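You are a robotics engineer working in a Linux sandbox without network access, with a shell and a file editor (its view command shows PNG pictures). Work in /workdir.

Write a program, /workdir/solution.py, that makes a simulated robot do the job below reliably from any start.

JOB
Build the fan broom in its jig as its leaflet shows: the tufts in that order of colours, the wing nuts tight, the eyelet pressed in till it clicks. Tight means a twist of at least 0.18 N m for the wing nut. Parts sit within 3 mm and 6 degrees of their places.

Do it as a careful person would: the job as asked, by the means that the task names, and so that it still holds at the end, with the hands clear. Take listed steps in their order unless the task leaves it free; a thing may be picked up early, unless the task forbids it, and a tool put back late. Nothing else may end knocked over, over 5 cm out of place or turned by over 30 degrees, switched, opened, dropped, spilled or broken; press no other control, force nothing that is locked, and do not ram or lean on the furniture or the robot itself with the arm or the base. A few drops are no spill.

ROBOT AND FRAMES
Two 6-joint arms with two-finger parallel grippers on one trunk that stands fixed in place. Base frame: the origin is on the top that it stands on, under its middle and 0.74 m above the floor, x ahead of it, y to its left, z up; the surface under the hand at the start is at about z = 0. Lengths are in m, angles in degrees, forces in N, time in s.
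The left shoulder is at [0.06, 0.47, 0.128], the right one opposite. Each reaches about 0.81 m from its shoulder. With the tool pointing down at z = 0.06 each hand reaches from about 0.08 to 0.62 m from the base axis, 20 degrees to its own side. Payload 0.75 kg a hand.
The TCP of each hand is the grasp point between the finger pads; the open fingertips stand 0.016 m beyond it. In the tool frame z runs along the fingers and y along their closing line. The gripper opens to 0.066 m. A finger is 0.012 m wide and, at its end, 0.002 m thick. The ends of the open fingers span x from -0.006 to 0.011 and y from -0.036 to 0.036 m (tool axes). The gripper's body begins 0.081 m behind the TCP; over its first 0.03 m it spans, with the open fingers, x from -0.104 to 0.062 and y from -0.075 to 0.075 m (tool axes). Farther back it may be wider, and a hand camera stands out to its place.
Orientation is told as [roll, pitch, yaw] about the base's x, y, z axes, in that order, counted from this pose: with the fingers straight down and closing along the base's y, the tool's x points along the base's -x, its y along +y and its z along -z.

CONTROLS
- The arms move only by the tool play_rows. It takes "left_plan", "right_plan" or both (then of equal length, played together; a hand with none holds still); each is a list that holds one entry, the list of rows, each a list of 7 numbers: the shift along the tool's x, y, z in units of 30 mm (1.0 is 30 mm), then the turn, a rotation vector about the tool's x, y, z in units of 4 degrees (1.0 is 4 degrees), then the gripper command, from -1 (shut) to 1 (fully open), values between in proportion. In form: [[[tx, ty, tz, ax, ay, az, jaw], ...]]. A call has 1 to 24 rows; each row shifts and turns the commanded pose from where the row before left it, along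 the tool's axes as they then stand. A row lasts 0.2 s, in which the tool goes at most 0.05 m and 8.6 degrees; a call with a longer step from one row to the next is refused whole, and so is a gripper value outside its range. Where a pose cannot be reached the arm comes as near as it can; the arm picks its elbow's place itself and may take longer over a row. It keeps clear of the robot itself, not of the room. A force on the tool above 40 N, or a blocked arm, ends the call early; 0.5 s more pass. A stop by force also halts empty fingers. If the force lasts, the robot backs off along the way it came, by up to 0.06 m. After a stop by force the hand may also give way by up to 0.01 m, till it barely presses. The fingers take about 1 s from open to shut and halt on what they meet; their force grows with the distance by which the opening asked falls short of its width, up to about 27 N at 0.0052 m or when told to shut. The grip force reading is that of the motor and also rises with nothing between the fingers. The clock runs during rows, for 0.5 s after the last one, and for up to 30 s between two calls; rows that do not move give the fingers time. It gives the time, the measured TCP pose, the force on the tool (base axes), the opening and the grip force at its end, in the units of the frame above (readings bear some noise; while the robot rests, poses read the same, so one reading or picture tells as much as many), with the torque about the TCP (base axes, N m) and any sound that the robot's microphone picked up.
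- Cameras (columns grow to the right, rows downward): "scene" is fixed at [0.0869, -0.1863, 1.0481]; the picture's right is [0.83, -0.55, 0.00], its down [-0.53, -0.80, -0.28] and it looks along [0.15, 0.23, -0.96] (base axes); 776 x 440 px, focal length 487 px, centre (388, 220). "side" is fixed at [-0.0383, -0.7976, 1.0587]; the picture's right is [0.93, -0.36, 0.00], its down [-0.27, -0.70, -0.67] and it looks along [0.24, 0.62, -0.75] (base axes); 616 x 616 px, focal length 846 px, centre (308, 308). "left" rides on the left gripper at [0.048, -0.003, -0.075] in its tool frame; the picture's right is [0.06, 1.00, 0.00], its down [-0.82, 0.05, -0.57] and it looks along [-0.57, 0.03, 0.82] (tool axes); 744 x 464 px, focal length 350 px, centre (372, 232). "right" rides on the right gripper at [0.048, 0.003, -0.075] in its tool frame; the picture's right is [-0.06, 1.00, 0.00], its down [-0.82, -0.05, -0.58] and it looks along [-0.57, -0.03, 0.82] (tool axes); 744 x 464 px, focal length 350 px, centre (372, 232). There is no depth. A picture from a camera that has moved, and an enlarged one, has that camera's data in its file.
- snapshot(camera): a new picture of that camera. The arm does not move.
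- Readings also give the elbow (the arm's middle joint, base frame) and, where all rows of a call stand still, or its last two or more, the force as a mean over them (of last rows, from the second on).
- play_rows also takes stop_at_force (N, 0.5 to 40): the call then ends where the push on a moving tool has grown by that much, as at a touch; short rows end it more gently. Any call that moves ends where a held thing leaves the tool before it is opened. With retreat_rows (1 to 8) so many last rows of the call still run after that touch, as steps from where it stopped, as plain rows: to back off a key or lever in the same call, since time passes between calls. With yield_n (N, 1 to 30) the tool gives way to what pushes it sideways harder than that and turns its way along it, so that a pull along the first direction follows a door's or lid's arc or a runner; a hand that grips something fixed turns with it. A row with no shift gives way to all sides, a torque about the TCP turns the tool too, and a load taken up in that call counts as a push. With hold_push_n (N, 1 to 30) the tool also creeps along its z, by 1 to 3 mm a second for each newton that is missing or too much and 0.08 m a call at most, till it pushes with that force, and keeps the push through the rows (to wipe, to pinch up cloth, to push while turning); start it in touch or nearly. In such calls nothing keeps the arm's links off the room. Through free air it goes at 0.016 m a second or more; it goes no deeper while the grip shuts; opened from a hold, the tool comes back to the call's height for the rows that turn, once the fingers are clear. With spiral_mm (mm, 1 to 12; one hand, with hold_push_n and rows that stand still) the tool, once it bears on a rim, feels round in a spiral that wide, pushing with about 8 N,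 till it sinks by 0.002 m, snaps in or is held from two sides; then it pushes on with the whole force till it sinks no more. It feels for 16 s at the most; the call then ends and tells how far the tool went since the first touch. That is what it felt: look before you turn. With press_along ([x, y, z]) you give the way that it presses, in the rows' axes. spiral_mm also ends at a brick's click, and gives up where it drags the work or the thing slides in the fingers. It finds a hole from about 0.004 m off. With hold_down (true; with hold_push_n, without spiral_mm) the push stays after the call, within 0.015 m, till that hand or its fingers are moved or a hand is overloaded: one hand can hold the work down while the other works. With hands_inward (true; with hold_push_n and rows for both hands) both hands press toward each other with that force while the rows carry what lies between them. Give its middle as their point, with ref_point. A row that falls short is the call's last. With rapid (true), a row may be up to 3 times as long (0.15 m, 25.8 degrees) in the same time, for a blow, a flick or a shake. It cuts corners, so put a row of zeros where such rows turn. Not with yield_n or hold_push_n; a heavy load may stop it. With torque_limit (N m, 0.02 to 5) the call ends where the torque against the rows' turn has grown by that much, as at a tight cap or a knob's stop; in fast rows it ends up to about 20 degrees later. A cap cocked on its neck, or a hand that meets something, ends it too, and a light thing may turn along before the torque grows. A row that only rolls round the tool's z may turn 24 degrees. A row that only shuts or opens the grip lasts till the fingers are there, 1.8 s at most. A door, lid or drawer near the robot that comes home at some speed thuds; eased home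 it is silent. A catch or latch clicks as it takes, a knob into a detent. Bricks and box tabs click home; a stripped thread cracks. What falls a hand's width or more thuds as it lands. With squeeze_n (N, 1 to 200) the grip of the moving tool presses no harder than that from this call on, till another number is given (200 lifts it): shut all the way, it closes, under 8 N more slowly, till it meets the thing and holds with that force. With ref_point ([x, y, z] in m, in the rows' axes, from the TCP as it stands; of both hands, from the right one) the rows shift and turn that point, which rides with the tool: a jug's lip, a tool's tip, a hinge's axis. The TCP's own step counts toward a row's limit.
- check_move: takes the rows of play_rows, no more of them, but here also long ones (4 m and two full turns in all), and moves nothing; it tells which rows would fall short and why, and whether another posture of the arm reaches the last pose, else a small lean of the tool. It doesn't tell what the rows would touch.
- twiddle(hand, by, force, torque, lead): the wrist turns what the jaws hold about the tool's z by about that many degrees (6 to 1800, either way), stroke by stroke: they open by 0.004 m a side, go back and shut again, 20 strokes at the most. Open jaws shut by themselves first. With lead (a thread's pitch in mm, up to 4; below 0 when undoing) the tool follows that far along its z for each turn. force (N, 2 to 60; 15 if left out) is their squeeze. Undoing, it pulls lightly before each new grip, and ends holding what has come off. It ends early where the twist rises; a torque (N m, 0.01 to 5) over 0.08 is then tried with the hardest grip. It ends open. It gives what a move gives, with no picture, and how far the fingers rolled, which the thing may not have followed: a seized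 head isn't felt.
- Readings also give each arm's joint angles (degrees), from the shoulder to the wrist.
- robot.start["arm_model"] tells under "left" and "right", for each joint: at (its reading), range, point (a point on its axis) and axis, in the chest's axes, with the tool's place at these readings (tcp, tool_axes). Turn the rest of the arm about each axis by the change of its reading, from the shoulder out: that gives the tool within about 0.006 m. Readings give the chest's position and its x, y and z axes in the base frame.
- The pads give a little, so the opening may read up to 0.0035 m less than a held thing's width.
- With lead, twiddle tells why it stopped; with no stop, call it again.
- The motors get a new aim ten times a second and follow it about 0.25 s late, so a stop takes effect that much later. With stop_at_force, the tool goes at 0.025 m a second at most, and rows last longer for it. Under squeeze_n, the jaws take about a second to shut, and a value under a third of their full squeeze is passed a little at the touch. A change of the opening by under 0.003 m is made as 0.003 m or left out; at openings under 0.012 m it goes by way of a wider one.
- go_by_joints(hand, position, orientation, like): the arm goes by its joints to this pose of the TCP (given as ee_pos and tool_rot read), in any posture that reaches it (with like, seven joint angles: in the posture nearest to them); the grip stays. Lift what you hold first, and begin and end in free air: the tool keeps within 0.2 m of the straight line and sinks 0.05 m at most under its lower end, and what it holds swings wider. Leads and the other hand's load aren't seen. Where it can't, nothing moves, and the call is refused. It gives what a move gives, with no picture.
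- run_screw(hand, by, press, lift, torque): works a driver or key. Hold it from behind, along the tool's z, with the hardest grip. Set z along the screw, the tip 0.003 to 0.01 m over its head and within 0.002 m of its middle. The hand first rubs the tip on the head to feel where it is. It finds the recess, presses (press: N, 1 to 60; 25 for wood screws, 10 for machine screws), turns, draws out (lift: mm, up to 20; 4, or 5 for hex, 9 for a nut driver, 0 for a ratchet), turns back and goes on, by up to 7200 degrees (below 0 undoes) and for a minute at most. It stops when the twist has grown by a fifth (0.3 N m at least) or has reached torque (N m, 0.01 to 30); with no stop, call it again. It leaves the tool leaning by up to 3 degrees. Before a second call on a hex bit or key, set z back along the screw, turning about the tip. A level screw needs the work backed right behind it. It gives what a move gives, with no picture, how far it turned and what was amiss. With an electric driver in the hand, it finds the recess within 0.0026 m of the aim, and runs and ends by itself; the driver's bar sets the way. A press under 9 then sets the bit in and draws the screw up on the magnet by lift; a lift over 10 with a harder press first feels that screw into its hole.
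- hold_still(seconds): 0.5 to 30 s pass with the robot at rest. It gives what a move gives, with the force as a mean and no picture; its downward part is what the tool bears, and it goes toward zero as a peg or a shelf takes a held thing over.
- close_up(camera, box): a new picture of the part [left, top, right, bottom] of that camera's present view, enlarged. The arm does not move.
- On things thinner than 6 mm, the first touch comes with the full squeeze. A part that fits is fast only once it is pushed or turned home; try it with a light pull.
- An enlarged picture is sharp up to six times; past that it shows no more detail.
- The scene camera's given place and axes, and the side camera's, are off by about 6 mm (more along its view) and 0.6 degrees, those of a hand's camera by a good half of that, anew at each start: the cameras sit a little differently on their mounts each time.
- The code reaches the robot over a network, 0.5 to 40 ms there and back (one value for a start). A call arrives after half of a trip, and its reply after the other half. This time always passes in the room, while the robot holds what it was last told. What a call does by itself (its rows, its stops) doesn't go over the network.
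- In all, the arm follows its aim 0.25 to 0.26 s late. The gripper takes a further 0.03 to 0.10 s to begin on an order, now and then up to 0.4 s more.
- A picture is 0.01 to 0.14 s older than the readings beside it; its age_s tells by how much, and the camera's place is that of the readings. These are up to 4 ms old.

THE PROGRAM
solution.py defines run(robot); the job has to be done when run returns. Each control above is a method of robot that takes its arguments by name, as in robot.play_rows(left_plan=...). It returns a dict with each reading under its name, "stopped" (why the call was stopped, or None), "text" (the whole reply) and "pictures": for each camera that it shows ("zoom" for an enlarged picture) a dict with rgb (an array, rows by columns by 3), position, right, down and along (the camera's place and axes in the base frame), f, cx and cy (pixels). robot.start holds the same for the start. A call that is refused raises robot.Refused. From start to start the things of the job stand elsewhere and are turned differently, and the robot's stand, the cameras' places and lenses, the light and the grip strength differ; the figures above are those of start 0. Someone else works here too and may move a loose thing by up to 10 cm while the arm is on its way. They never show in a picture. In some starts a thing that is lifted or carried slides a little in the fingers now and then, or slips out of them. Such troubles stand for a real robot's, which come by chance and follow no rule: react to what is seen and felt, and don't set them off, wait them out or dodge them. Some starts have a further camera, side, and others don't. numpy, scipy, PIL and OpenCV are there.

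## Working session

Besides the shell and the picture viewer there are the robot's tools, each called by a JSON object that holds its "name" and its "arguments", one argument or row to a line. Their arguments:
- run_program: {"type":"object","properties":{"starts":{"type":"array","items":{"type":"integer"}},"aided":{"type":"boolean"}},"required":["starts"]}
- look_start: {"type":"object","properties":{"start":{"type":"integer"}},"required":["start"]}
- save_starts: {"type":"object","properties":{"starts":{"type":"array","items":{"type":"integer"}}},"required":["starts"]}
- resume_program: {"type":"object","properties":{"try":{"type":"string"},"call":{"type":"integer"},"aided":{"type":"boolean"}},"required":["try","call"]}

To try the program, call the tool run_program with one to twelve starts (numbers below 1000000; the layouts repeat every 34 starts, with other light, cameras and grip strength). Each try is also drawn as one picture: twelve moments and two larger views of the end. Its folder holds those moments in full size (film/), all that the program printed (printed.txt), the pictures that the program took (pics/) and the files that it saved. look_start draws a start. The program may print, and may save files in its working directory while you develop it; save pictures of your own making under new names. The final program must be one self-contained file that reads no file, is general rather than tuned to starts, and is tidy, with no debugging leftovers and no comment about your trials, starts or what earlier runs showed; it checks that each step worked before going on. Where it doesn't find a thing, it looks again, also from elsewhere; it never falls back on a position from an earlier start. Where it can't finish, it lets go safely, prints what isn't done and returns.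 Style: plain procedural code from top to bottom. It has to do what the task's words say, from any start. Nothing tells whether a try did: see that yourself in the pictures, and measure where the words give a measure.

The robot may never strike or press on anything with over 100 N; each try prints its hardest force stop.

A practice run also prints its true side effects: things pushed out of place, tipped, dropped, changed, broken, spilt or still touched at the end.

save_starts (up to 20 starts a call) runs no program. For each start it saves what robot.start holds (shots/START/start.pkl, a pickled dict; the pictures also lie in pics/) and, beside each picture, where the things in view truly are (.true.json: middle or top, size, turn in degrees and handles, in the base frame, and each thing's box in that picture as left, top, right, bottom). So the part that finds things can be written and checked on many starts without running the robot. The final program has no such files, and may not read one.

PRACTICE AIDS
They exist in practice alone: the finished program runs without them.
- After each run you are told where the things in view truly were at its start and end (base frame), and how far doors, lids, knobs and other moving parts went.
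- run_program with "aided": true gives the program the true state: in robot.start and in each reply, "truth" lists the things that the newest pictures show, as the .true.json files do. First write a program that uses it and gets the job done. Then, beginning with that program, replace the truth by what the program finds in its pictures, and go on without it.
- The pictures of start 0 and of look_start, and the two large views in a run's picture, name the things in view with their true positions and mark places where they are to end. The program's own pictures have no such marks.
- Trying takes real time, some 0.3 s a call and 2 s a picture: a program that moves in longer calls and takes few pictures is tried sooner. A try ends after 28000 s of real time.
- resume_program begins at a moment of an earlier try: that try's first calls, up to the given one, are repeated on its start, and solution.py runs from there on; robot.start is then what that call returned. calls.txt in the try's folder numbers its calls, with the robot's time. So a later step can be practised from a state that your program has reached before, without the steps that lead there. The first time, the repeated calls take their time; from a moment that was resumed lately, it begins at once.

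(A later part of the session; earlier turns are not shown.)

```bash
cd /workdir; cat src/i_finish.py; cat dev/hook.py; cat dev/build.py
```

```text
# ---------------------------------------------------------------- tightening the nuts and pressing the eyelet home

NUT_START, NUT_HOME = 51., 45.3
FORK, FORK_OPEN = 22., 50.
STROKE_END, WRIST_END = 100., 168.


def wrist_angle(hand):
    return SIGN[hand] * ARM[hand]['q'][5]


def over(hand, point, leaning):
    """The tool with the middle of its axis at a point, leaning towards its shoulder, the wrist at its middle."""
    return shift(*point) @ pointing(bearing(hand, point), -leaning)


def working_lean(point):
    """The hand that reaches a point most nearly from straight above, and how far it has to lean."""
    for leaning in range(0, 31, 2):
        for hand in sorted(HANDS, key=lambda hand: norm(point[:2] - shoulder(hand)[:2])):
            q = joints_for(hand, over(hand, point, leaning) @ shift(z=-TIP[2] - 30))
            if q is not None and q[2] > 40:
                return hand, leaning
    raise Trouble('no hand reaches a nut from above')


def look_at_nut(hand, part):
    """The nut's pose on its stud as the hand's camera has it, and its height over the jig."""
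    jig = look_at_seat(hand, part['seat'], ROOM['jig'])
    pose = find_in_seat(close_look(hand, part, jig @ part['seat'], 12), part, jig @ part['seat'])
    if pose is None:
        forget(part, 'was not seen on its stud')
    part['pose'] = ROOM['jig'] @ inv(jig) @ pose
    return pose, (inv(jig) @ pose)[2, 3]


def rolled(hand, pose, angle):
    """The pose with the wrist turned to this angle."""
    return pose @ turn('z', angle - SIGN[hand] * joints_for(hand, pose)[5])


def centre_fork(hand, centre, beside=0.):
    """Bring the wrist's axis onto the nut's, or so far beside it, and leave the arm at rest there."""
    settle(hand, rolled(hand, centre, wrist_angle(hand)) @ shift(beside), .9, 4)
    relax(hand)


def feels_tight(hand, centre):
    """Turn slowly, with both fingers on the wings, till the twist is reached twice at the same place."""
    stops = []
    while len(stops) < 5:
        roll(hand, -12)
        centre_fork(hand, centre, -2.5)
        if 'torque' not in (roll(hand, min(72, WRIST_END - wrist_angle(hand)), 3, torque_limit=.27) or ''):
            return False
        stops.append(wrist_angle(hand))
        if len(stops) > 1 and abs(stops[-1] - stops[-2]) < 6:
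            return True
    return False


def fork_on(part, wrist):
    """Lower the open fingers on either side of a nut's wings, the wrist within 90 degrees of this angle.

    Gives the hand and its pose on the nut's axis.
    """
    stud = ROOM['jig'] @ shift(*part['seat'][:2, 3])
    hand, leaning = working_lean(apply(stud, (0, 0, 53)))
    height = 60 + leaning / 10
    take_turn(hand)
    ARM[hand]['jaw'] = FULL_OPEN
    travel(hand, over(hand, apply(stud, (0, 0, height)), leaning) @ shift(z=7 - TIP[2] - 30))
    pose, foot = look_at_nut(hand, part)
    centre = over(hand, apply(pose, (0, 0, height - foot)), leaning) @ shift(z=7 - TIP[2])
    along = rolled(hand, centre, wrap(heading(inv(rolled(hand, centre, 0)) @ pose) - wrist, 180) + wrist)
    ARM[hand]['jaw'] = FORK_OPEN
    slide(hand, along @ shift(z=-30))
    slide(hand, along, 6)
    return hand, centre


def tighten(part):
    """Spin a nut down with the fingers as a fork beside its wings, and make it tight; tells whether it is."""
    hand, centre = fork_on(part, -10)
    for _ in range(18):
        centre_fork(hand, centre)
        jaws(hand, FORK)
        stop = 'askew' if ARM[hand]['width'] > FORK + 3 else roll(hand, STROKE_END - wrist_angle(hand), 9, torque_limit=.1)
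        if stop:
            break
        roll(hand, -20)
        jaws(hand, FORK_OPEN)
        roll(hand, -180)
    tight = 'torque' in (stop or '') and feels_tight(hand, centre)
    roll(hand, -20)
    back_off(hand, FORK_OPEN)
    return look_at_nut(hand, part)[1] < NUT_HOME + 1.8 and tight


def loosen(part):
    """Undo a nut by about a turn."""
    part['fast'] = False
    hand, centre = fork_on(part, 75)
    for step in (5, 9, 9):
        centre_fork(hand, centre)
        jaws(hand, FORK)
        roll(hand, -30, 9)
        centre_fork(hand, centre, -2.5)
        roll(hand, -STROKE_END - max(wrist_angle(hand), -40), step)
        roll(hand, 20)
        jaws(hand, FORK_OPEN)
        roll(hand, 180)
    back_off(hand, FORK_OPEN)


def press_home(part):
    """Press on the eyelet's head with the fingertips till it clicks; tells whether it did."""
    if 'snap' in ROOM['heard'] or 'click' in ROOM['heard']:
        return True
    hand, leaning = working_lean(apply(part['pose'], (0, 0, 21)))
    arm, touching = ARM[hand], shift(-TIP[0], 0, -TIP[2])
    take_turn(hand)
    arm['jaw'] = FULL_OPEN
    travel(hand, over(hand, apply(part['pose'], (0, 0, 21)), leaning) @ touching @ shift(z=-25))
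    pose, share = fit_part(close_look(hand, part, part['pose'], 8), part, part['pose'], 2)
    if share < .35:
        forget(part, 'was not seen in its hole')
    top = over(hand, apply(pose, (0, 0, 21)), leaning) @ touching
    jaws(hand, 14)
    go(hand, top @ shift(z=-2), 8, .6)
    play_rows(hand, [row(hand, np.zeros(6))] * 14, hold_push_n=30)
    resync(hand)
    for depth in (14, 18, 23):
        if 'snap' not in ROOM['heard'] and 'click' not in ROOM['heard']:
            play(hand, [arm['sent'] @ shift(z=depth)], depth / 3)
            resync(hand)
    back_off(hand, 14)
    return 'snap' in ROOM['heard'] or 'click' in ROOM['heard']


# ---------------------------------------------------------------- keeping the tufts in their slots

CREEP, STRAW_END = 1.6, 167.


def tuft_views(tufts, offs):
    """Views of the whole fan from three sides, then of each tuft that has not been seen; gives the hand each time."""
    yield from views_of(apply(ROOM['jig'], (0, 130, 30)), 200, (0, 70, -70), 3)
    for k, part in enumerate(tufts):
        for hand in views_of(apply(ROOM['jig'] @ part['seat'], (0, 60, 0)), 170, (0, 70, -70), 2 * int(offs[k] == np.inf)):
            yield hand


def stray_tufts():
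    """The tufts that lie off the ends of their slots as seen from every side; each notes by how much."""
    tufts = seated('tuft')
    offs = np.full(len(tufts), np.inf)
    for hand in tuft_views(tufts, offs):
        jig = look_at_seat(hand, JIG_MIDDLE, ROOM['jig'])
        pic = take_close(hand, np.array([apply(jig @ part['seat'], (0, 60, 0)) for part in tufts]), 30)
        seen = np.array([binding_off(pic, part, jig @ part['seat']) for part in tufts])
        seen -= np.clip(np.median(seen), -2.2, -.4)
        np.copyto(offs, seen, where=np.abs(seen) < np.abs(offs))
        if np.abs(offs).max() < CREEP:
            break
    for part, off in zip(tufts, offs):
        part['off'] = off
    allowed = CREEP + .5 * any(nut['fast'] for nut in seated('nut'))
    return [part for part in tufts if (allowed <= part['off'] < np.inf or part['off'] < -4) and part['pushes'] < 4]


def straw_pushes():
    """Ways to stand the shut fingers 5 mm beyond the end of a tuft's straw."""
    fingers = finger_points(0)[:, :3]
    for aside, yaw, pitch, roll in itertools.product((0, -11, 11), (0, 180), range(-32, 33, 8), range(-32, 33, 8)):
        pose = shift(aside, 0, -5) @ pointing(yaw, pitch, roll) @ shift(*-TIP)
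        nearest = apply(pose, fingers[fingers[:, 2] > TIP[2] - 10])[:, 1].min()
        cost = abs(aside) / 4 + max(0, 20 * pose[1, 2])
        yield make_hold(shift(y=STRAW_END + 5 - nearest) @ pose, (0, STRAW_END, 0), 0, 0, cost, False)


def push_in(part):
    """Push on the straw of a tuft that has crept outward, till it is back at the end of its slot."""
    crept = ROOM['jig'] @ part['seat'] @ shift(y=part['off'])
    for _, hand, push, _ in usable(list(straw_pushes()), [crept], obstacles(part))[:1]:
        take_turn(hand)
        ARM[hand]['jaw'] = 0.
        travel(hand, stand_off(crept @ push['pose']))
        go(hand, crept @ push['pose'], 10, 1.5)
        slide(hand, crept @ shift(y=-part['off'] - 7 - 2 * part['pushes']) @ push['pose'], 2)
        slide(hand, crept @ push['pose'], 6)
        back_off(hand, 0)


def mend_tufts():
    """Push back the tufts that the work has shaken outward, and note those that are gone; tells whether all were in place.

    A tight nut pinches the tufts near it, so the nearest one is loosened first.
    """
    astray = stray_tufts() if seated('tuft') else []
    for part in astray[:1]:
        tight = [nut for nut in seated('nut') if nut['fast']]
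        if tight:
            loosen(min(tight, key=lambda nut: apart(nut['seat'], part['seat'])))
    for part in astray:
        part['pushes'] += 1
        if not (0 < part['off'] < 19 and seated('clamp')):
            forget(part, 'is no longer in its slot')
        push_in(part)
    return not astray


# ---------------------------------------------------------------- the job

TUFTS = ((0, BLUE), (-1, YELLOW), (1, YELLOW), (-2, RED), (2, RED), (-3, GREEN), (3, GREEN))


def list_parts():
    """The parts in the leaflet's order, each with its seat in the jig."""
    parts = [make_part('tuft', colour, turn('z', -slot * SLOT_PITCH) @ shift(0, SLOT_END + .2, 27)) for slot, colour in TUFTS]
    parts.append(make_part('clamp', seat=shift(z=FAN_TOP)))
    parts += [make_part(kind, seat=shift(*stud, z)) for kind, z in (('washer', CLAMP_TOP), ('nut', NUT_START)) for stud in STUDS]
    return parts + [make_part('eyelet', seat=shift(*EYE_HOLE, 19.5))]


def advance(part):
    """Seat a part or, if it sits, make it fast; tells whether that worked."""
    if not part['done']:
        ROOM['heard'] = ''
        return bring(part)
    part['fast'] = tighten(part) if part['kind'] == 'nut' else press_home(part)
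    return part['fast']


def unfinished():
    return [part for part in PARTS if not (part['done'] and part['fast'])]


def keep_trying(tries, step, *arguments):
    """Repeat a step till it has worked; gives None, or why it did not."""
    reason = 'the tries are used up'
    for _ in range(tries):
        try:
            recover()
            if step(*arguments):
                return None
        except Trouble as trouble:
            reason = str(trouble)
    return reason


def build():
    """Do the steps in order; gives None, or why the next one cannot be done."""
    search(PARTS)
    for part in PARTS:
        if is_in_the_way(part):
            keep_trying(5, bring, part, True)
    for _ in range(4 * len(PARTS)):
        reason = keep_trying(14, advance, unfinished()[0])
        if not reason:
            keep_trying(5, mend_tufts)
        if reason or not unfinished():
            return reason
    return 'the parts do not stay in their places'


def run(robot):
    ROOM.clear()
    PARTS[:] = list_parts()
    try:
        get_ready(robot)
        set_up()
        reason = build()
    except Trouble as trouble:
        reason = str(trouble)
    for step in (recover, lambda: park('left'), lambda: park('right')):
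        try:
            step()
        except Trouble as trouble:
            print(f'While clearing the hands: {trouble}.')
    left = unfinished() + [part for part in seated('tuft') if abs(part['off']) > 3]
    print(f'Not done: {", ".join(map(name, left))}; {reason or "not at the end of its slot"}.' if left else 'The broom is built.')

# ================= DEV HOOKS =================
import pickle as _pk, time as _time, sys as _sys, os as _os, re as _re
LOG=[]; CALLS=[]; _T0=_time.time()
np.set_printoptions(precision=2,suppress=True,linewidth=200)
_call=call
def call(control,**a):
    if _time.time()-_T0>CAP_REAL+400: say('CAP TROUBLE time'); raise Cap()
    moment(); t=_time.time(); reply=_call(control,**a)
    if control=='close_up' and 'keys' not in _W: _W['keys']=say('KEYS',list(reply))
    ROOM['after']={h:(ARM[h]['sent'],ARM[h]['jaw']) for h in HANDS}
    ROOM['t']=reply.get('t',ROOM.get('t',0)); ROOM['reply']=reply
    if 'truth' in reply: ROOM['truth']=reply['truth']; watch(reply['truth'])
    CALLS.append((control,_time.time()-t,{h:(ARM[h]['q'].copy(),inverse(h,ARM[h]['sent'])) for h in HANDS},[k[:-5] for k in a if k.endswith('_plan')],reply.get('stopped'),{h:reply.get(h+'_contact_force',[0]*3)+reply.get(h+'_ft_torque',[0]*3) for h in HANDS},_stack()))
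    if reply.get('stopped'): say('STOP',reply['stopped'][:110],_stack()[:3])
    for k in reply:
        if 'out of reach' in k: say('SHORT',k[:5],str(reply[k])[:90],_stack()[:5])
    for l in reply.get('text','').splitlines():
        if l.startswith('heard'): say(l)
    return reply
_W={}
def watch(T):
    if not seated('clamp') or not seated('tuft') and _W.get('n',0)>30: return
    ch=[]
    for t in T:
        c=np.array(t['centre'])*1000; k=None
        if 'tuft' in t['name']:
            d=apply(inv(ROOM['jig']),c); k=round(np.degrees(np.arctan2(d[0],d[1]))/12)
        elif 'stock' in t['name'] or 'clamp' in t['name']: k=t['name'][:5]
        if k is None: continue
        if k not in _W: _W[k]=[c,c]
        if norm(c-_W[k][1])>(1.2 if isinstance(k,int) else .9):
            _W[k][1]=c; d=c-_W[k][0]; ch.append((k,d[:2].round().astype(int).tolist(),*(['r%.1f'%(d[:2]@polar(1,12*k))] if isinstance(k,int) else [t['yaw']]),*(['tilt%d'%t['tilt']] if t['tilt'] else [])))
    if ch: _W['n']=_W.get('n',0)+1; say('WATCH',ch,_stack()[1:4])
_LOGF=open('log.txt','w')
def say(*a): print('[%d t%.0f p%d]'%(len(CALLS),ROOM.get('t',0),len(LOG)),*a,flush=True,file=_LOGF)
def _stack():
    f=_sys._getframe(2); tag=[]
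    while f and len(tag)<7:
        if f.f_code.co_name not in('traced','_run') and f.f_code.co_name[0]!='<': tag.append(f.f_code.co_name)
        f=f.f_back
    return tag
_prepare=prepare
def prepare(camera,raw):
    pic=_prepare(camera,raw); r=dict(raw); r['rgb']=cv2.imencode('.jpg',np.asarray(raw['rgb']),[cv2.IMWRITE_JPEG_QUALITY,96,cv2.IMWRITE_JPEG_SAMPLING_FACTOR,cv2.IMWRITE_JPEG_SAMPLING_FACTOR_444])[1]
    LOG.append(dict(camera=camera,raw=r,pose=pic['pose'],gains=CAMERA[camera]['gains'],stack=_stack(),call=len(CALLS),truth=ROOM.get('truth'),
        arm={k:v for k,v in ARM[camera].items() if k!='part'} if camera in HANDS else None,jig=ROOM.get('jig'),fits=[]))
    pic['log']=LOG[-1]
    return pic
_fit=fit_model
def fit_model(model,pic,guess,doubt,reaches,frame=None,edges=outline,play=()):
    pics=[pic]; out=_fit(model,pic,guess,doubt,reaches,frame,edges,play); fr=guess if frame is None else frame
    name=next(((p['kind'],p['colour']) for p in PARTS if p['model']['planes'] is model.get('planes')),('jig',None)); who=_stack()
    for pic in pics:
        if 'log' in pic: pic['log']['fits'].append(dict(name=name,who=who[:2],guess=guess,pose=out[0],share=out[1],points=model['points']))
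    if 'set_up' not in who and 'get_ready' not in who and 'look_at_nut' not in who[:2] and 'look_at_seat' not in who[:2] and 'track' not in who and 'recognise' not in who and 'fit_both' not in who and not (name[0]=='nut' and 'find_in_seat' in who): say('  fit',who[who[0]=='fit_part'],name[0],'%.2f'%out[1],out[2],untwist(inv(fr)@out[0]@inv(guess)@fr).round(1),*([out[4].round(1)] if len(play) else []))
    return out
def trace(name,show):
    f=globals().get(name)
    if f is None: return
    def traced(*a,**k):
        t=_time.process_time()
        try: out=f(*a,**k)
        except Trouble as e: say(name,'TROUBLE',e); raise
        s=show(out,*a,**k)
        if s is not None: say(name,*s,*(['cpu %.1f'%(_time.process_time()-t)] if _time.process_time()-t>2 else []))
        return out
    globals()[name]=traced
def where(p): return None if p['pose'] is None else (middle_of(p).round().astype(int).tolist(),round(heading(p['pose'])),round(lean(p['pose'])))
trace('recognise',lambda o,pic,point,r,parts:(o[1],'%.2f'%o[0],point.round()) if o[0]>.6 else None)
trace('scan',lambda o,cam,cells:(cam,'missing',[p['kind'] for p in PARTS if p['pose'] is None]))
trace('search',lambda o,parts,near=None:(o,[(p['kind'],where(p)) for p in parts]))
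def _tt(part):
    w={'clamp':'bar'}.get(part['kind'],name(part).replace(' tuft',''))
    T=[t for t in ROOM.get('truth') or [] if w in t['name']]; m=(ROOM['jig']@part['seat'])[:2,3]
    T=sorted(T,key=lambda t:norm(np.array(t['centre'][:2])*1000-m))[:1]
    return [(np.round(np.array(t['centre'])*1000).astype(int).tolist(),t['yaw'],t['tilt'],t.get('foot_top_z')) for t in T]
trace('plan',lambda o,part,seats,aside=False:('TROUBLE no plan',where(part)) if o is None else ('=====',name(part),where(part),o[0],'seat' if o[4] else 'rest %s'%o[3][:2,3].round(),'w%d/%d'%(o[1]['width'],o[1]['opening']),'lean %d,%d'%(lean(o[2]@o[1]['pose']),lean(o[3]@o[1]['pose'])),'cost %.0f'%ROOM.get('plan cost',0)))
trace('pick',lambda o,hand,part,hold:(o,'width %.1f'%ARM[hand]['width']))
trace('find_again',lambda o,hand,part:(where(part),))
def _rt(hand,v): return apply(turn('z',-bearing(hand,tool(hand)[:3,3])),v).round(1)
trace('sink',lambda o,hand,goal,drop:(' ',round(drop,1),_rt(hand,held_off(hand,goal)[:3])))
trace('lower',lambda o,hand,goal:(_rt(hand,held_off(hand,goal)[:3]),untwist(inv(goal)@tool(hand)@ARM[hand]['held'])[3:].round(1)))
trace('look_at_seat',lambda o,hand,seat,guess:(['%.2f'%f['share'] for f in LOG[-1]['fits']],(o@seat-guess@seat)[:3,3].round(1),ROOM['play'].round(1)))
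_BO=[]
trace('binding_off',lambda o,pic,part,seat:_BO.append(round(float(o),1)))
def _bo(o): s=list(_BO); _BO.clear(); return (s,*(['ASTRAY',[(PARTS.index(p) if 0 else [q is p for q in PARTS].index(True),round(p['off'],1)) for p in o]] if o else []))
trace('stray_tufts',_bo)
trace('inspect',lambda o,part:(where(part),part['pose'][2,:3].round(2),_near(part)))
trace('fit_both',lambda o,pics,part,pose:(middle_of(part,pose).round(),'->',middle_of(part,o[0]).round(),'%.2f'%o[1]))
trace('claim_seat',lambda o,part,point:(part['done'],) if part['done'] else None)
trace('push_in',lambda o,part:(round(part['off'],1),'w %.1f'%min(ARM[h]['width'] for h in HANDS)))
trace('loosen',lambda o,part:(where(part),_tt(part)))
def _near(part):
    w={'clamp':'bar'}.get(part['kind'],name(part).replace(' tuft',''))
    c=apply(part['pose'],{'tuft':(0,83.5,0),'clamp':(0,86,4.5),'eyelet':(0,0,10.5)}.get(part['kind'],MIDDLE[part['kind']]))
    T=sorted([t for t in ROOM.get('truth') or [] if w in t['name']],key=lambda t:norm(np.array(t['centre'])*1000-c))[:1]
    return [('err',(c-np.array(t['centre'])*1000).round().astype(int).tolist(),t['yaw'],t['tilt']) for t in T]
trace('try_seat',lambda o,hand,seat,aim:(bool(o),aim))
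trace('find_mark',lambda o,hand,jig:(o[:2,3].round(1),))
trace('check_seat',lambda o,part,seat,jig,views:(o,'unseen' if part['pose'] is None else untwist(inv(ROOM['jig']@seat)@part['pose']).round(1),_tt(part)))
trace('look_at_nut',lambda o,hand,part:('foot %.1f'%o[1],'yaw %.0f'%heading(o[0]),_tt(part)))
trace('roll',lambda o,hand,angle,step=24.,**k:('%.0f'%angle,k,'at %.1f'%wrist_angle(hand),'w %.1f'%ARM[hand]['width'],ROOM['reply'][hand+'_contact_force']) if k else None)
def _held(hand):
    part=ARM[hand]['part']; p=tool(hand)@ARM[hand]['held']; w={'clamp':'bar'}.get(part['kind'],name(part).replace(' tuft',''))
    c=apply(p,{'tuft':(0,83.5,0),'clamp':(0,86,4.5),'eyelet':(0,0,10.5)}.get(part['kind'],MIDDLE[part['kind']]))
    T=sorted([t for t in ROOM.get('truth') or [] if w in t['name']],key=lambda t:norm(np.array(t['centre'])*1000-c))[:1]
    tl=np.degrees(np.arcsin(abs(p[2,1]))) if part['kind']=='tuft' else lean(p)
    return [('err',(c-np.array(t['centre'])*1000).round().astype(int).tolist(),'tilt %.0f/%d'%(tl,t['tilt'])) for t in T]
_lih=look_in_hand
def look_in_hand(hand):
    old=ARM[hand]['held']; ok=_lih(hand); pin=shift(*ARM[hand]['hold']['pinch']); d=untwist(inv(pin)@ARM[hand]['held']@inv(old)@pin)
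    say('held',[s for s in _stack() if s not in('check_hold','look_in_hand')][:1],d[[0,2,4]].round(1),'SLID' if max(abs(d[0]),abs(d[2]),abs(d[4])/3)>2.2 else '','%.2f/%d'%(max(f['share'] for f in LOG[-1]['fits']),len(LOG[-1]['fits'])),'' if ok else 'UNSEEN',_held(hand)); return ok
for _n in('tighten','press_home','feels_tight','put_aside','put_down','insert','bring','look_in_hand','travel','check_hold'): trace(_n,(lambda o,*a,**k:(o,)) if _n in('tighten','press_home','feels_tight','put_aside') else lambda o,*a,**k:None)
MOMENTS={}
def moment():
    arms={h:dict(ARM[h]) for h in HANDS}
    for h,(s,j) in ROOM.get('after',{}).items(): arms[h].update(sent=s,jaw=j)
    idx={h:[i for i,p in enumerate(PARTS) if p is arms[h].get('part')] for h in HANDS}
    MOMENTS['%.2f'%ROOM.get('t',0)]=(arms,{k:v for k,v in ROOM.items() if k not in('robot','reply','truth')},[dict(p) for p in PARTS],len(CALLS),idx,{c:dict(v) for c,v in CAMERA.items()})
def dump():
    moment(); _pk.dump(MOMENTS,open('moments.pkl','wb'))
    _pk.dump(LOG,open('log.pkl','wb')); _pk.dump(CALLS,open('calls.pkl','wb'))
    _pk.dump((ARM,{k:v for k,v in ROOM.items() if k not in('robot','reply')},CAMERA,PARTS),open('state.pkl','wb'))
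    say('real %.0f s, in calls %.0f s'%(_time.time()-_T0,sum(c[1] for c in CALLS)))
START=int((_re.findall(r'start(\d+)',_os.getcwd()) or [-1])[-1])
def tell_truth(word):
    J=[t for t in ROOM.get('truth') or [] if word in t['name']]
    h=ROOM.get('near'); J=[t for t in J if h is None or norm(np.array(t['centre'][:2])*1000-h)<40]
    say('TRUTH',[(t['name'][:6],t['centre'],t['yaw'],t['tilt'],t['foot_top_z']) for t in J])
def restore(robot,run=None):
    if not robot.start.get('t',0)>0: return False
    import glob
    for f in sorted(glob.glob('/workdir/runs/%s_start%d/moments.pkl'%('%03d'%run if run else '*',START)))[::-1]:
        M=_pk.load(open(f,'rb')); k=min(M,key=lambda k:abs(float(k)-robot.start['t']))
        if abs(float(k)-robot.start['t'])<.45: break
    else: raise Exception('no moment %s'%robot.start['t'])
    a,r,p,n,idx,cams=M[k]
    ARM.update(a); ROOM.update(r,robot=robot,reply=robot.start); PARTS[:]=p; CALLS[:]=[('x',0,None,[],None)]*n; CAMERA.update(cams)
    for q in PARTS: q.update({k:v for k,v in make_part(q['kind'],q['colour']).items() if k in('solids','model','pieces')})
    for h in HANDS: ARM[h]['part']=PARTS[idx[h][0]] if idx[h] else None
    for q,n in zip(PARTS,list_parts()): q.update(seat=n['seat'],fast=q['fast'] or n['fast']); q.setdefault('off',0.); q.setdefault('pushes',0); q.setdefault('moves',0)
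    ROOM.setdefault('misses',[]); ROOM.setdefault('failed searches',0); ROOM['play']=np.r_[ROOM.get('play',[]),np.zeros(6)][:6]; rebuild_jig(); lay_out_room()
    say('restored from',f); return True

class Cap(BaseException): pass
_advance=advance; _TRIES={}
def advance(part):
    k=id(part); _TRIES[k]=_TRIES.get(k,0)+1
    if _TRIES[k]>CAP_TRIES+5*(part['kind']=='nut') or _time.time()-_T0>CAP_REAL: say('CAP TROUBLE capped'); raise Cap()
    return _advance(part)
CAP_TRIES,CAP_REAL=6,7500
import sys,glob
# usage: build.py final | build.py dev | build.py EXPFILE
src=''.join(open(f).read() for f in sorted(glob.glob('/workdir/src/[a-z]_*.py')))
a=sys.argv[1]
if a!='final':
    src+=open('/workdir/dev/hook.py').read()
    if a!='dev': src+=open(a).read()
    src+='''
_run=run
def run(robot):
    try: _run(robot)
    except Cap: print('capped')
    finally: dump()
'''
open('/workdir/solution.py','w').write(src.rstrip('\n')+'\n')
compile(src,'solution.py','exec'); print('built',src.count('\n'),'lines')
```

```bash
cd /workdir; cat dev/lib.py; cat dev/py; cat src/b_models.py; cat src/a_base.py
```

```text
import glob,sys,pickle,time,os
sys.path.insert(0,'/workdir/dev')
for _f in sorted(glob.glob('/workdir/src/[a-y]_*.py')): exec(compile(open(_f).read(),_f,'exec'))
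from mont import mont
from truth import truth
np.set_printoptions(precision=2,suppress=True,linewidth=200)
def start(s): return pickle.load(open(f'/workdir/shots/{s}/start.pkl','rb'))
def u8(a): return np.clip(a,0,255).astype(np.uint8)
def overlay(pic,model,pose,s=2,im=None,col=(0,255,0),edges=None):
    if im is None: im=cv2.resize(u8(pic['rgb']),None,fx=s,fy=s,interpolation=cv2.INTER_CUBIC)
    P=model['points'][(edges or outline)(model,pic,pose)[0]]
    for u,v in project(pic,P,pose)[0]: cv2.circle(im,(int(u*s*16)-8,int(v*s*16)-8),16,col,-1,cv2.LINE_AA,4)
    return im
def true_jig(s):
    T=truth(s); w=[t for t in T if t['name']=='broom stock']
    c=w[0]['centre'] if w else {14:(.335,-.075),19:(.335,-.025)}[s]
    return flat(c[0]*1000,c[1]*1000-15,0)
def rundir(n): return glob.glob(f'/workdir/runs/{n:03d}_*')[0] if isinstance(n,int) else '/workdir/runs/%03d_start%d'%n
def loadlog(n):
    L=pickle.load(open(rundir(n)+'/log.pkl','rb'))
    for l in L: l['raw']['rgb']=cv2.imdecode(l['raw']['rgb'],1)
    return L
def loadstate(n):
    a,r,c,p=pickle.load(open(rundir(n)+'/state.pkl','rb')); ARM.update(a); ROOM.update(r); CAMERA.update(c); PARTS[:]=p
    for q in PARTS: q.update({k:v for k,v in make_part(q['kind'],q['colour']).items() if k in('solids','model','pieces')})
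    ROOM['model']=make_model(jig_solids(),3)
def repic(l):
    if l['arm']: ARM[l['camera']].update(l['arm'])
    CAMERA.setdefault(l['camera'],dict(pose=l['pose']))['gains']=l['gains']
    pic=prepare(l['camera'],l['raw']); pic['pose']=l['pose']
    return pic
COLS=dict(red=RED,yellow=YELLOW,green=GREEN,blue=BLUE)
def tpose(t):
    n=t['name'].split()[-1]; x,y,z=np.array(t['centre'])*1000; a=t['yaw']
    if n=='nut': return flat(x,y,a,7)@turn('x',90)@shift(z=-10) if t['tilt']>45 else flat(x,y,a,z-10)
    if n=='washer': return flat(x,y,0,12)
    if n=='eyelet': return flat(x,y,0,0)
    if n=='bar': return flat(x,y,a+90)@shift(0,-86)
    return flat(x,y,a+90,7)@shift(0,-83.5)
def true_parts(s):
    out=[]
    for t in truth(s%34):
        n=t['name'].split()[-1]
        if n in('nut','washer','eyelet','bar','tuft'):
            p=dict(_PT.setdefault((n,t['name']),None) or make_part({'bar':'clamp'}.get(n,n),COLS.get(t['name'].split()[0]))); _PT[n,t['name']]=dict(p); p['pose']=tpose(t); out.append(p)
    return out
_PT={}
def say(*a): print(*a)
def scatter(series,w=300,h=240,title='',lim=None):
    im=np.full((h,w,3),255,np.uint8); X=np.concatenate([s[0] for s in series]); Y=np.concatenate([s[1] for s in series])
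    x0,x1,y0,y1=lim or (X.min(),X.max()+1e-9,Y.min(),Y.max()+1e-9)
    f=lambda x,y:(int(8+(x-x0)/(x1-x0)*(w-16)),int(h-8-(y-y0)/(y1-y0)*(h-16)))
    cv2.line(im,f(x0,0),f(x1,0),(200,200,200)); cv2.line(im,f(0,y0),f(0,y1),(200,200,200))
    for (xs,ys),c in zip(series,[(220,0,0),(0,150,0),(0,0,220),(0,0,0),(200,120,0),(150,0,150)]*5):
        for x,y in zip(xs,ys): cv2.circle(im,f(x,y),2,c,-1)
    cv2.putText(im,title+' x%.2f..%.2f y%.2f..%.2f'%(x0,x1,y0,y1),(2,10),0,.35,(0,0,0)); cv2.rectangle(im,(0,0),(w-1,h-1),(0,0,0))
    return im
_MOM={}
def at_moment(run,l):
    if run not in _MOM: _MOM[run]=list(pickle.load(open(rundir(run)+'/moments.pkl','rb')).values())
    a,r,p,n,idx,cams=min(_MOM[run],key=lambda m:abs(m[3]-l['call']+.6))
    ROOM.update(r); PARTS[:]=[dict(q) for q in p]; ARM.update({h:dict(v) for h,v in a.items()})
    for h in HANDS: ARM[h]['part']=PARTS[idx[h][0]] if idx[h] else None
is_allowed=lambda *a: True
ROOM.setdefault('misses',[])
ROOM.setdefault('failed searches',0)
#!/bin/bash
# run a snippet with lib loaded
cd /workdir/dev; (echo "import sys; sys.path.insert(0,'/workdir/dev')"; echo "exec(open('/workdir/dev/lib.py').read())"; cat) > /tmp/snip$$.py; OMP_NUM_THREADS=1 python3 /tmp/snip$$.py "$@"
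# ---------------------------------------------------------------- shapes of the things

TABLE, WOOD, BROWN, RED, YELLOW, GREEN, BLUE, STRAW, STEEL, HUB, HOLE, DULL, UNSURE = range(13)
TINTS = np.array([(0, 0, 0), (.17, .36, 0), (.38, .25, 0), (.68, .06, 0), (.07, .72, 0), (-.34, .66, 0), (-.35, -.47, 0),
                  (.11, .19, 0), (0, -.03, 0), (0, -.03, 0), (.38, .25, 0), (.2, .2, 0), (0, 0, 0)])
PLATE = [(35, -110), (125.4, 59.8), (164, 169.3), (65, 242.2)]
PLATE += [(-x, y) for x, y in PLATE[::-1]]
STUDS = [polar(112, 47.7), (0, 83), polar(112, -47.7)]
STUD_TOP, CLAMP_TOP, FAN_TOP, HANDLE_TOP = 55., 42.7, 33.7, 30.
EYE_HOLE = (0, -85)
SLOT_PITCH, SLOT_END = 12, 94.3
WING = [(5, 1), (8, 1), (16, 8), (18, 16), (15, 20.15), (8.9, 18.1), (5, 9.1)]


def prism(outline, bottom, top):
    return np.array([(x, y, z) for z in (bottom, top) for x, y in outline], float)


def circle(radius, middle=(0, 0), corners=16):
    return np.array([polar(radius, angle) for angle in np.arange(corners) * 360 / corners]) + middle


def block(x0, x1, y0, y1, bottom, top):
    return prism([(x0, y0), (x1, y0), (x1, y1), (x0, y1)], bottom, top)


def lathed(profile, middle=(0, 0), corners=16):
    """A round body from (radius, height) pairs."""
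    return np.array([(x, y, z) for radius, z in profile for x, y in circle(radius, middle, corners)])


def arc(inner, outer, half, bottom, top, pieces):
    angles = np.linspace(-half, half, pieces + 1)
    return [prism([polar(inner, a), polar(outer, a), polar(outer, b), polar(inner, b)], bottom, top)
            for a, b in zip(angles, angles[1:])]


def ring(inner, outer, bottom, top, chamfer):
    """A ring with chamfered rims, in convex pieces."""
    section = [point for r, s in ((inner, 1), (outer, -1)) for z, t in ((bottom, 1), (top, -1))
               for point in ((r + s * chamfer, z), (r, z + t * chamfer))]
    return [np.array([(*polar(r, angle + side), z) for r, z in section for side in (0, 15)]) for angle in range(0, 360, 15)]


def make_model(solids, spacing, backdrop=TABLE, rough=0.):
    """Faces and evenly spaced edge points of a list of convex (corners, material) solids with so rough a surface."""
    planes, points, tangents, owners = [], [], [], []
    for corners, material in solids:
        hull = ConvexHull(corners)
        planes.append(hull.equations[np.unique(hull.equations.round(3) + 0., axis=0, return_index=True)[1]])
        for face, neighbours in enumerate(hull.neighbors if material != UNSURE else []):
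            for k, other in enumerate(neighbours):
                if other > face and hull.equations[face, :3] @ hull.equations[other, :3] < .9999:
                    start, end = corners[np.delete(hull.simplices[face], k)]
                    count = max(1, round(norm(end - start) / spacing))
                    points += [start + (end - start) * (i + .5) / count for i in range(count)]
                    tangents += [(end - start) / norm(end - start)] * count
                    owners += [material] * count
    return dict(planes=np.vstack(planes).astype(np.float32), firsts=np.cumsum([0] + [len(p) for p in planes[:-1]]),
                materials=np.array([material for _, material in solids]), points=np.array(points),
                tangents=np.array(tangents), owners=np.array(owners), corners=np.vstack([corners for corners, _ in solids]),
                backdrop=backdrop, rough=rough)


def slot_wall(slot, side, radius):
    return apply(turn('z', -slot * SLOT_PITCH), [8.5 * side, np.sqrt(radius ** 2 - 8.5 ** 2), 0])[:2]


def stud_solid(foot, middle=(0, 0), corners=12):
    return lathed([(2.95, foot), (2.95, STUD_TOP - 1.5), (2, STUD_TOP)], middle, corners)


def jig_solids():
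    stock = arc(73, SLOT_END, 54.2, 12, 33.5, 12) + arc(93.5, 130.1, 54.2, 12, 20, 12)
    stock += [block(-13, 13, -70, 76, 12, HANDLE_TOP), block(-15, 15, -100, -70, 12, HANDLE_TOP)]
    stock += [prism([slot_wall(k, 1, 93.5), slot_wall(k, 1, 129.4), slot_wall(k + 1, -1, 129.4),
                     slot_wall(k + 1, -1, 93.5)], 12, 32) for k in range(-3, 3)]
    wood = [prism(PLATE, 0, 12), block(-14.8, 14.8, -110, -100.5, 12, 23.5)] + arc(200.5, 215.6, 43.1, 12, 20.4, 10)
    pins = []
    for side in (-1, 1):
        stock.append(prism([slot_wall(3 * side, side, 93.5), slot_wall(3 * side, side, 129.3), polar(130.1, 45 * side),
                            polar(130.1, 54.2 * side), polar(93.5, 54.2 * side)], 12, 33.5))
        wood += [block(14 * side, 27.8 * side, y - 12.3, y + 12.3, 12, 23.5) for y in (22.1, -47.9)]
        pins += [prism(circle(4.4, (x * side, y), 12), 12, top) for x, y, top in ((70.1, 19.8, 13), (102.7, 88.9, 24))]
    beside = [block(121, 129, -205, -35, 0, 12), block(113, 137, -205, -35, 0, 3), block(25, 65, -195, -155, 0, 18)]
    studs, hole = [stud_solid(FAN_TOP, stud) for stud in STUDS], [prism(circle(6.5, EYE_HOLE, 24), 13, HANDLE_TOP + .02)]
    groups = (stock, BROWN), (studs, STEEL), (hole, HOLE), (wood, WOOD), (pins, HUB), (beside, UNSURE)
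    return [(solid, material) for group, material in groups for solid in group]


def tuft_solids(colour):
    """A tuft along y, from its butt at the origin."""
    along_y = turn('x', -90)
    straw = np.vstack([lathed([(6.5, 75)], corners=8), lathed([(1, 170)], corners=8) * (19, 7, 1)])
    return [(apply(along_y, lathed([(6.8, 2.3), (6.8, 59.7)])), colour),
            (apply(along_y, lathed([(5.2, 0), (5.6, 75)])), DULL), (apply(along_y, straw), UNSURE)]


def clamp_solids():
    holes = [prism(circle(3.75, stud), -.02, 9.02) for stud in STUDS]
    return [(s, RED) for s in arc(73, 129, 54, 0, 9, 24)] + [(s, DULL) for s in holes]


def washer_solids():
    return [(s, STEEL) for s in ring(3.5, 11, 0, 2.6, .5)]


def nut_solids():
    wing = np.array([(x, y, z) for x, z in WING for y in (-1.75, 1.75)])
    return [(wing, STEEL), (wing * (-1, 1, 1), STEEL)] + [(s, HUB) for s in ring(3.35, 7, 0, 9.1, .5)]


def eyelet_solids():
    shank = [lathed([(5.1, 0), (6.4, 2.1), (6.4, 12)], corners=24)]
    return [(s, STEEL) for s in ring(4, 11.5, 12, 21, .5)] + [(s, HUB) for s in shank]

"""Builds the fan broom in its jig. Lengths are in mm, angles in degrees, poses are 4 x 4 matrices."""
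import itertools

import cv2
import numpy as np
from numpy.linalg import inv, norm
from scipy.optimize import least_squares
from scipy.spatial import ConvexHull
from scipy.spatial.transform import Rotation

HANDS = ('left', 'right')
ARM = {hand: {} for hand in HANDS}
CAMERA = {}
ROOM = {}
PARTS = []


class Trouble(Exception):
    """A step that did not work."""


# ---------------------------------------------------------------- geometry

def shift(x=0., y=0., z=0.):
    pose = np.eye(4)
    pose[:3, 3] = x, y, z
    return pose


def turn(axis, angle):
    i, j = {'x': (1, 2), 'y': (2, 0), 'z': (0, 1)}[axis]
    pose = np.eye(4)
    pose[i, i] = pose[j, j] = np.cos(np.radians(angle))
    pose[j, i] = np.sin(np.radians(angle))
    pose[i, j] = -pose[j, i]
    return pose


def twist(vector):
    """The pose for three shifts and a rotation vector."""
    pose = shift(*vector[:3])
    pose[:3, :3] = cv2.Rodrigues(np.radians(np.array(vector[3:], float)))[0]
    return pose


def untwist(pose):
    return np.r_[pose[:3, 3], Rotation.from_matrix(pose[:3, :3]).as_rotvec(degrees=True)]


def apply(pose, points):
    return np.asarray(points, float) @ pose[:3, :3].T + pose[:3, 3]


def flat(x, y, yaw, z=0.):
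    return shift(x, y, z) @ turn('z', yaw)


def heading(pose):
    return np.degrees(np.arctan2(pose[1, 0], pose[0, 0]))


def lean(pose):
    return np.degrees(np.arccos(min(1., abs(pose[2, 2]))))


def wrap(angle, period=360.):
    return (angle + period / 2) % period - period / 2


def apart(first, second):
    return norm(first[:2, 3] - second[:2, 3])


def polar(radius, angle):
    """A point of the fan; the angle counts from its middle line."""
    return radius * np.sin(np.radians(angle)), radius * np.cos(np.radians(angle))


def pointing(yaw, pitch=0., roll=0.):
    """The tool pointing down; a positive pitch leans it away from its camera."""
    return turn('z', yaw) @ turn('y', pitch) @ turn('x', roll) @ turn('y', 180)
```

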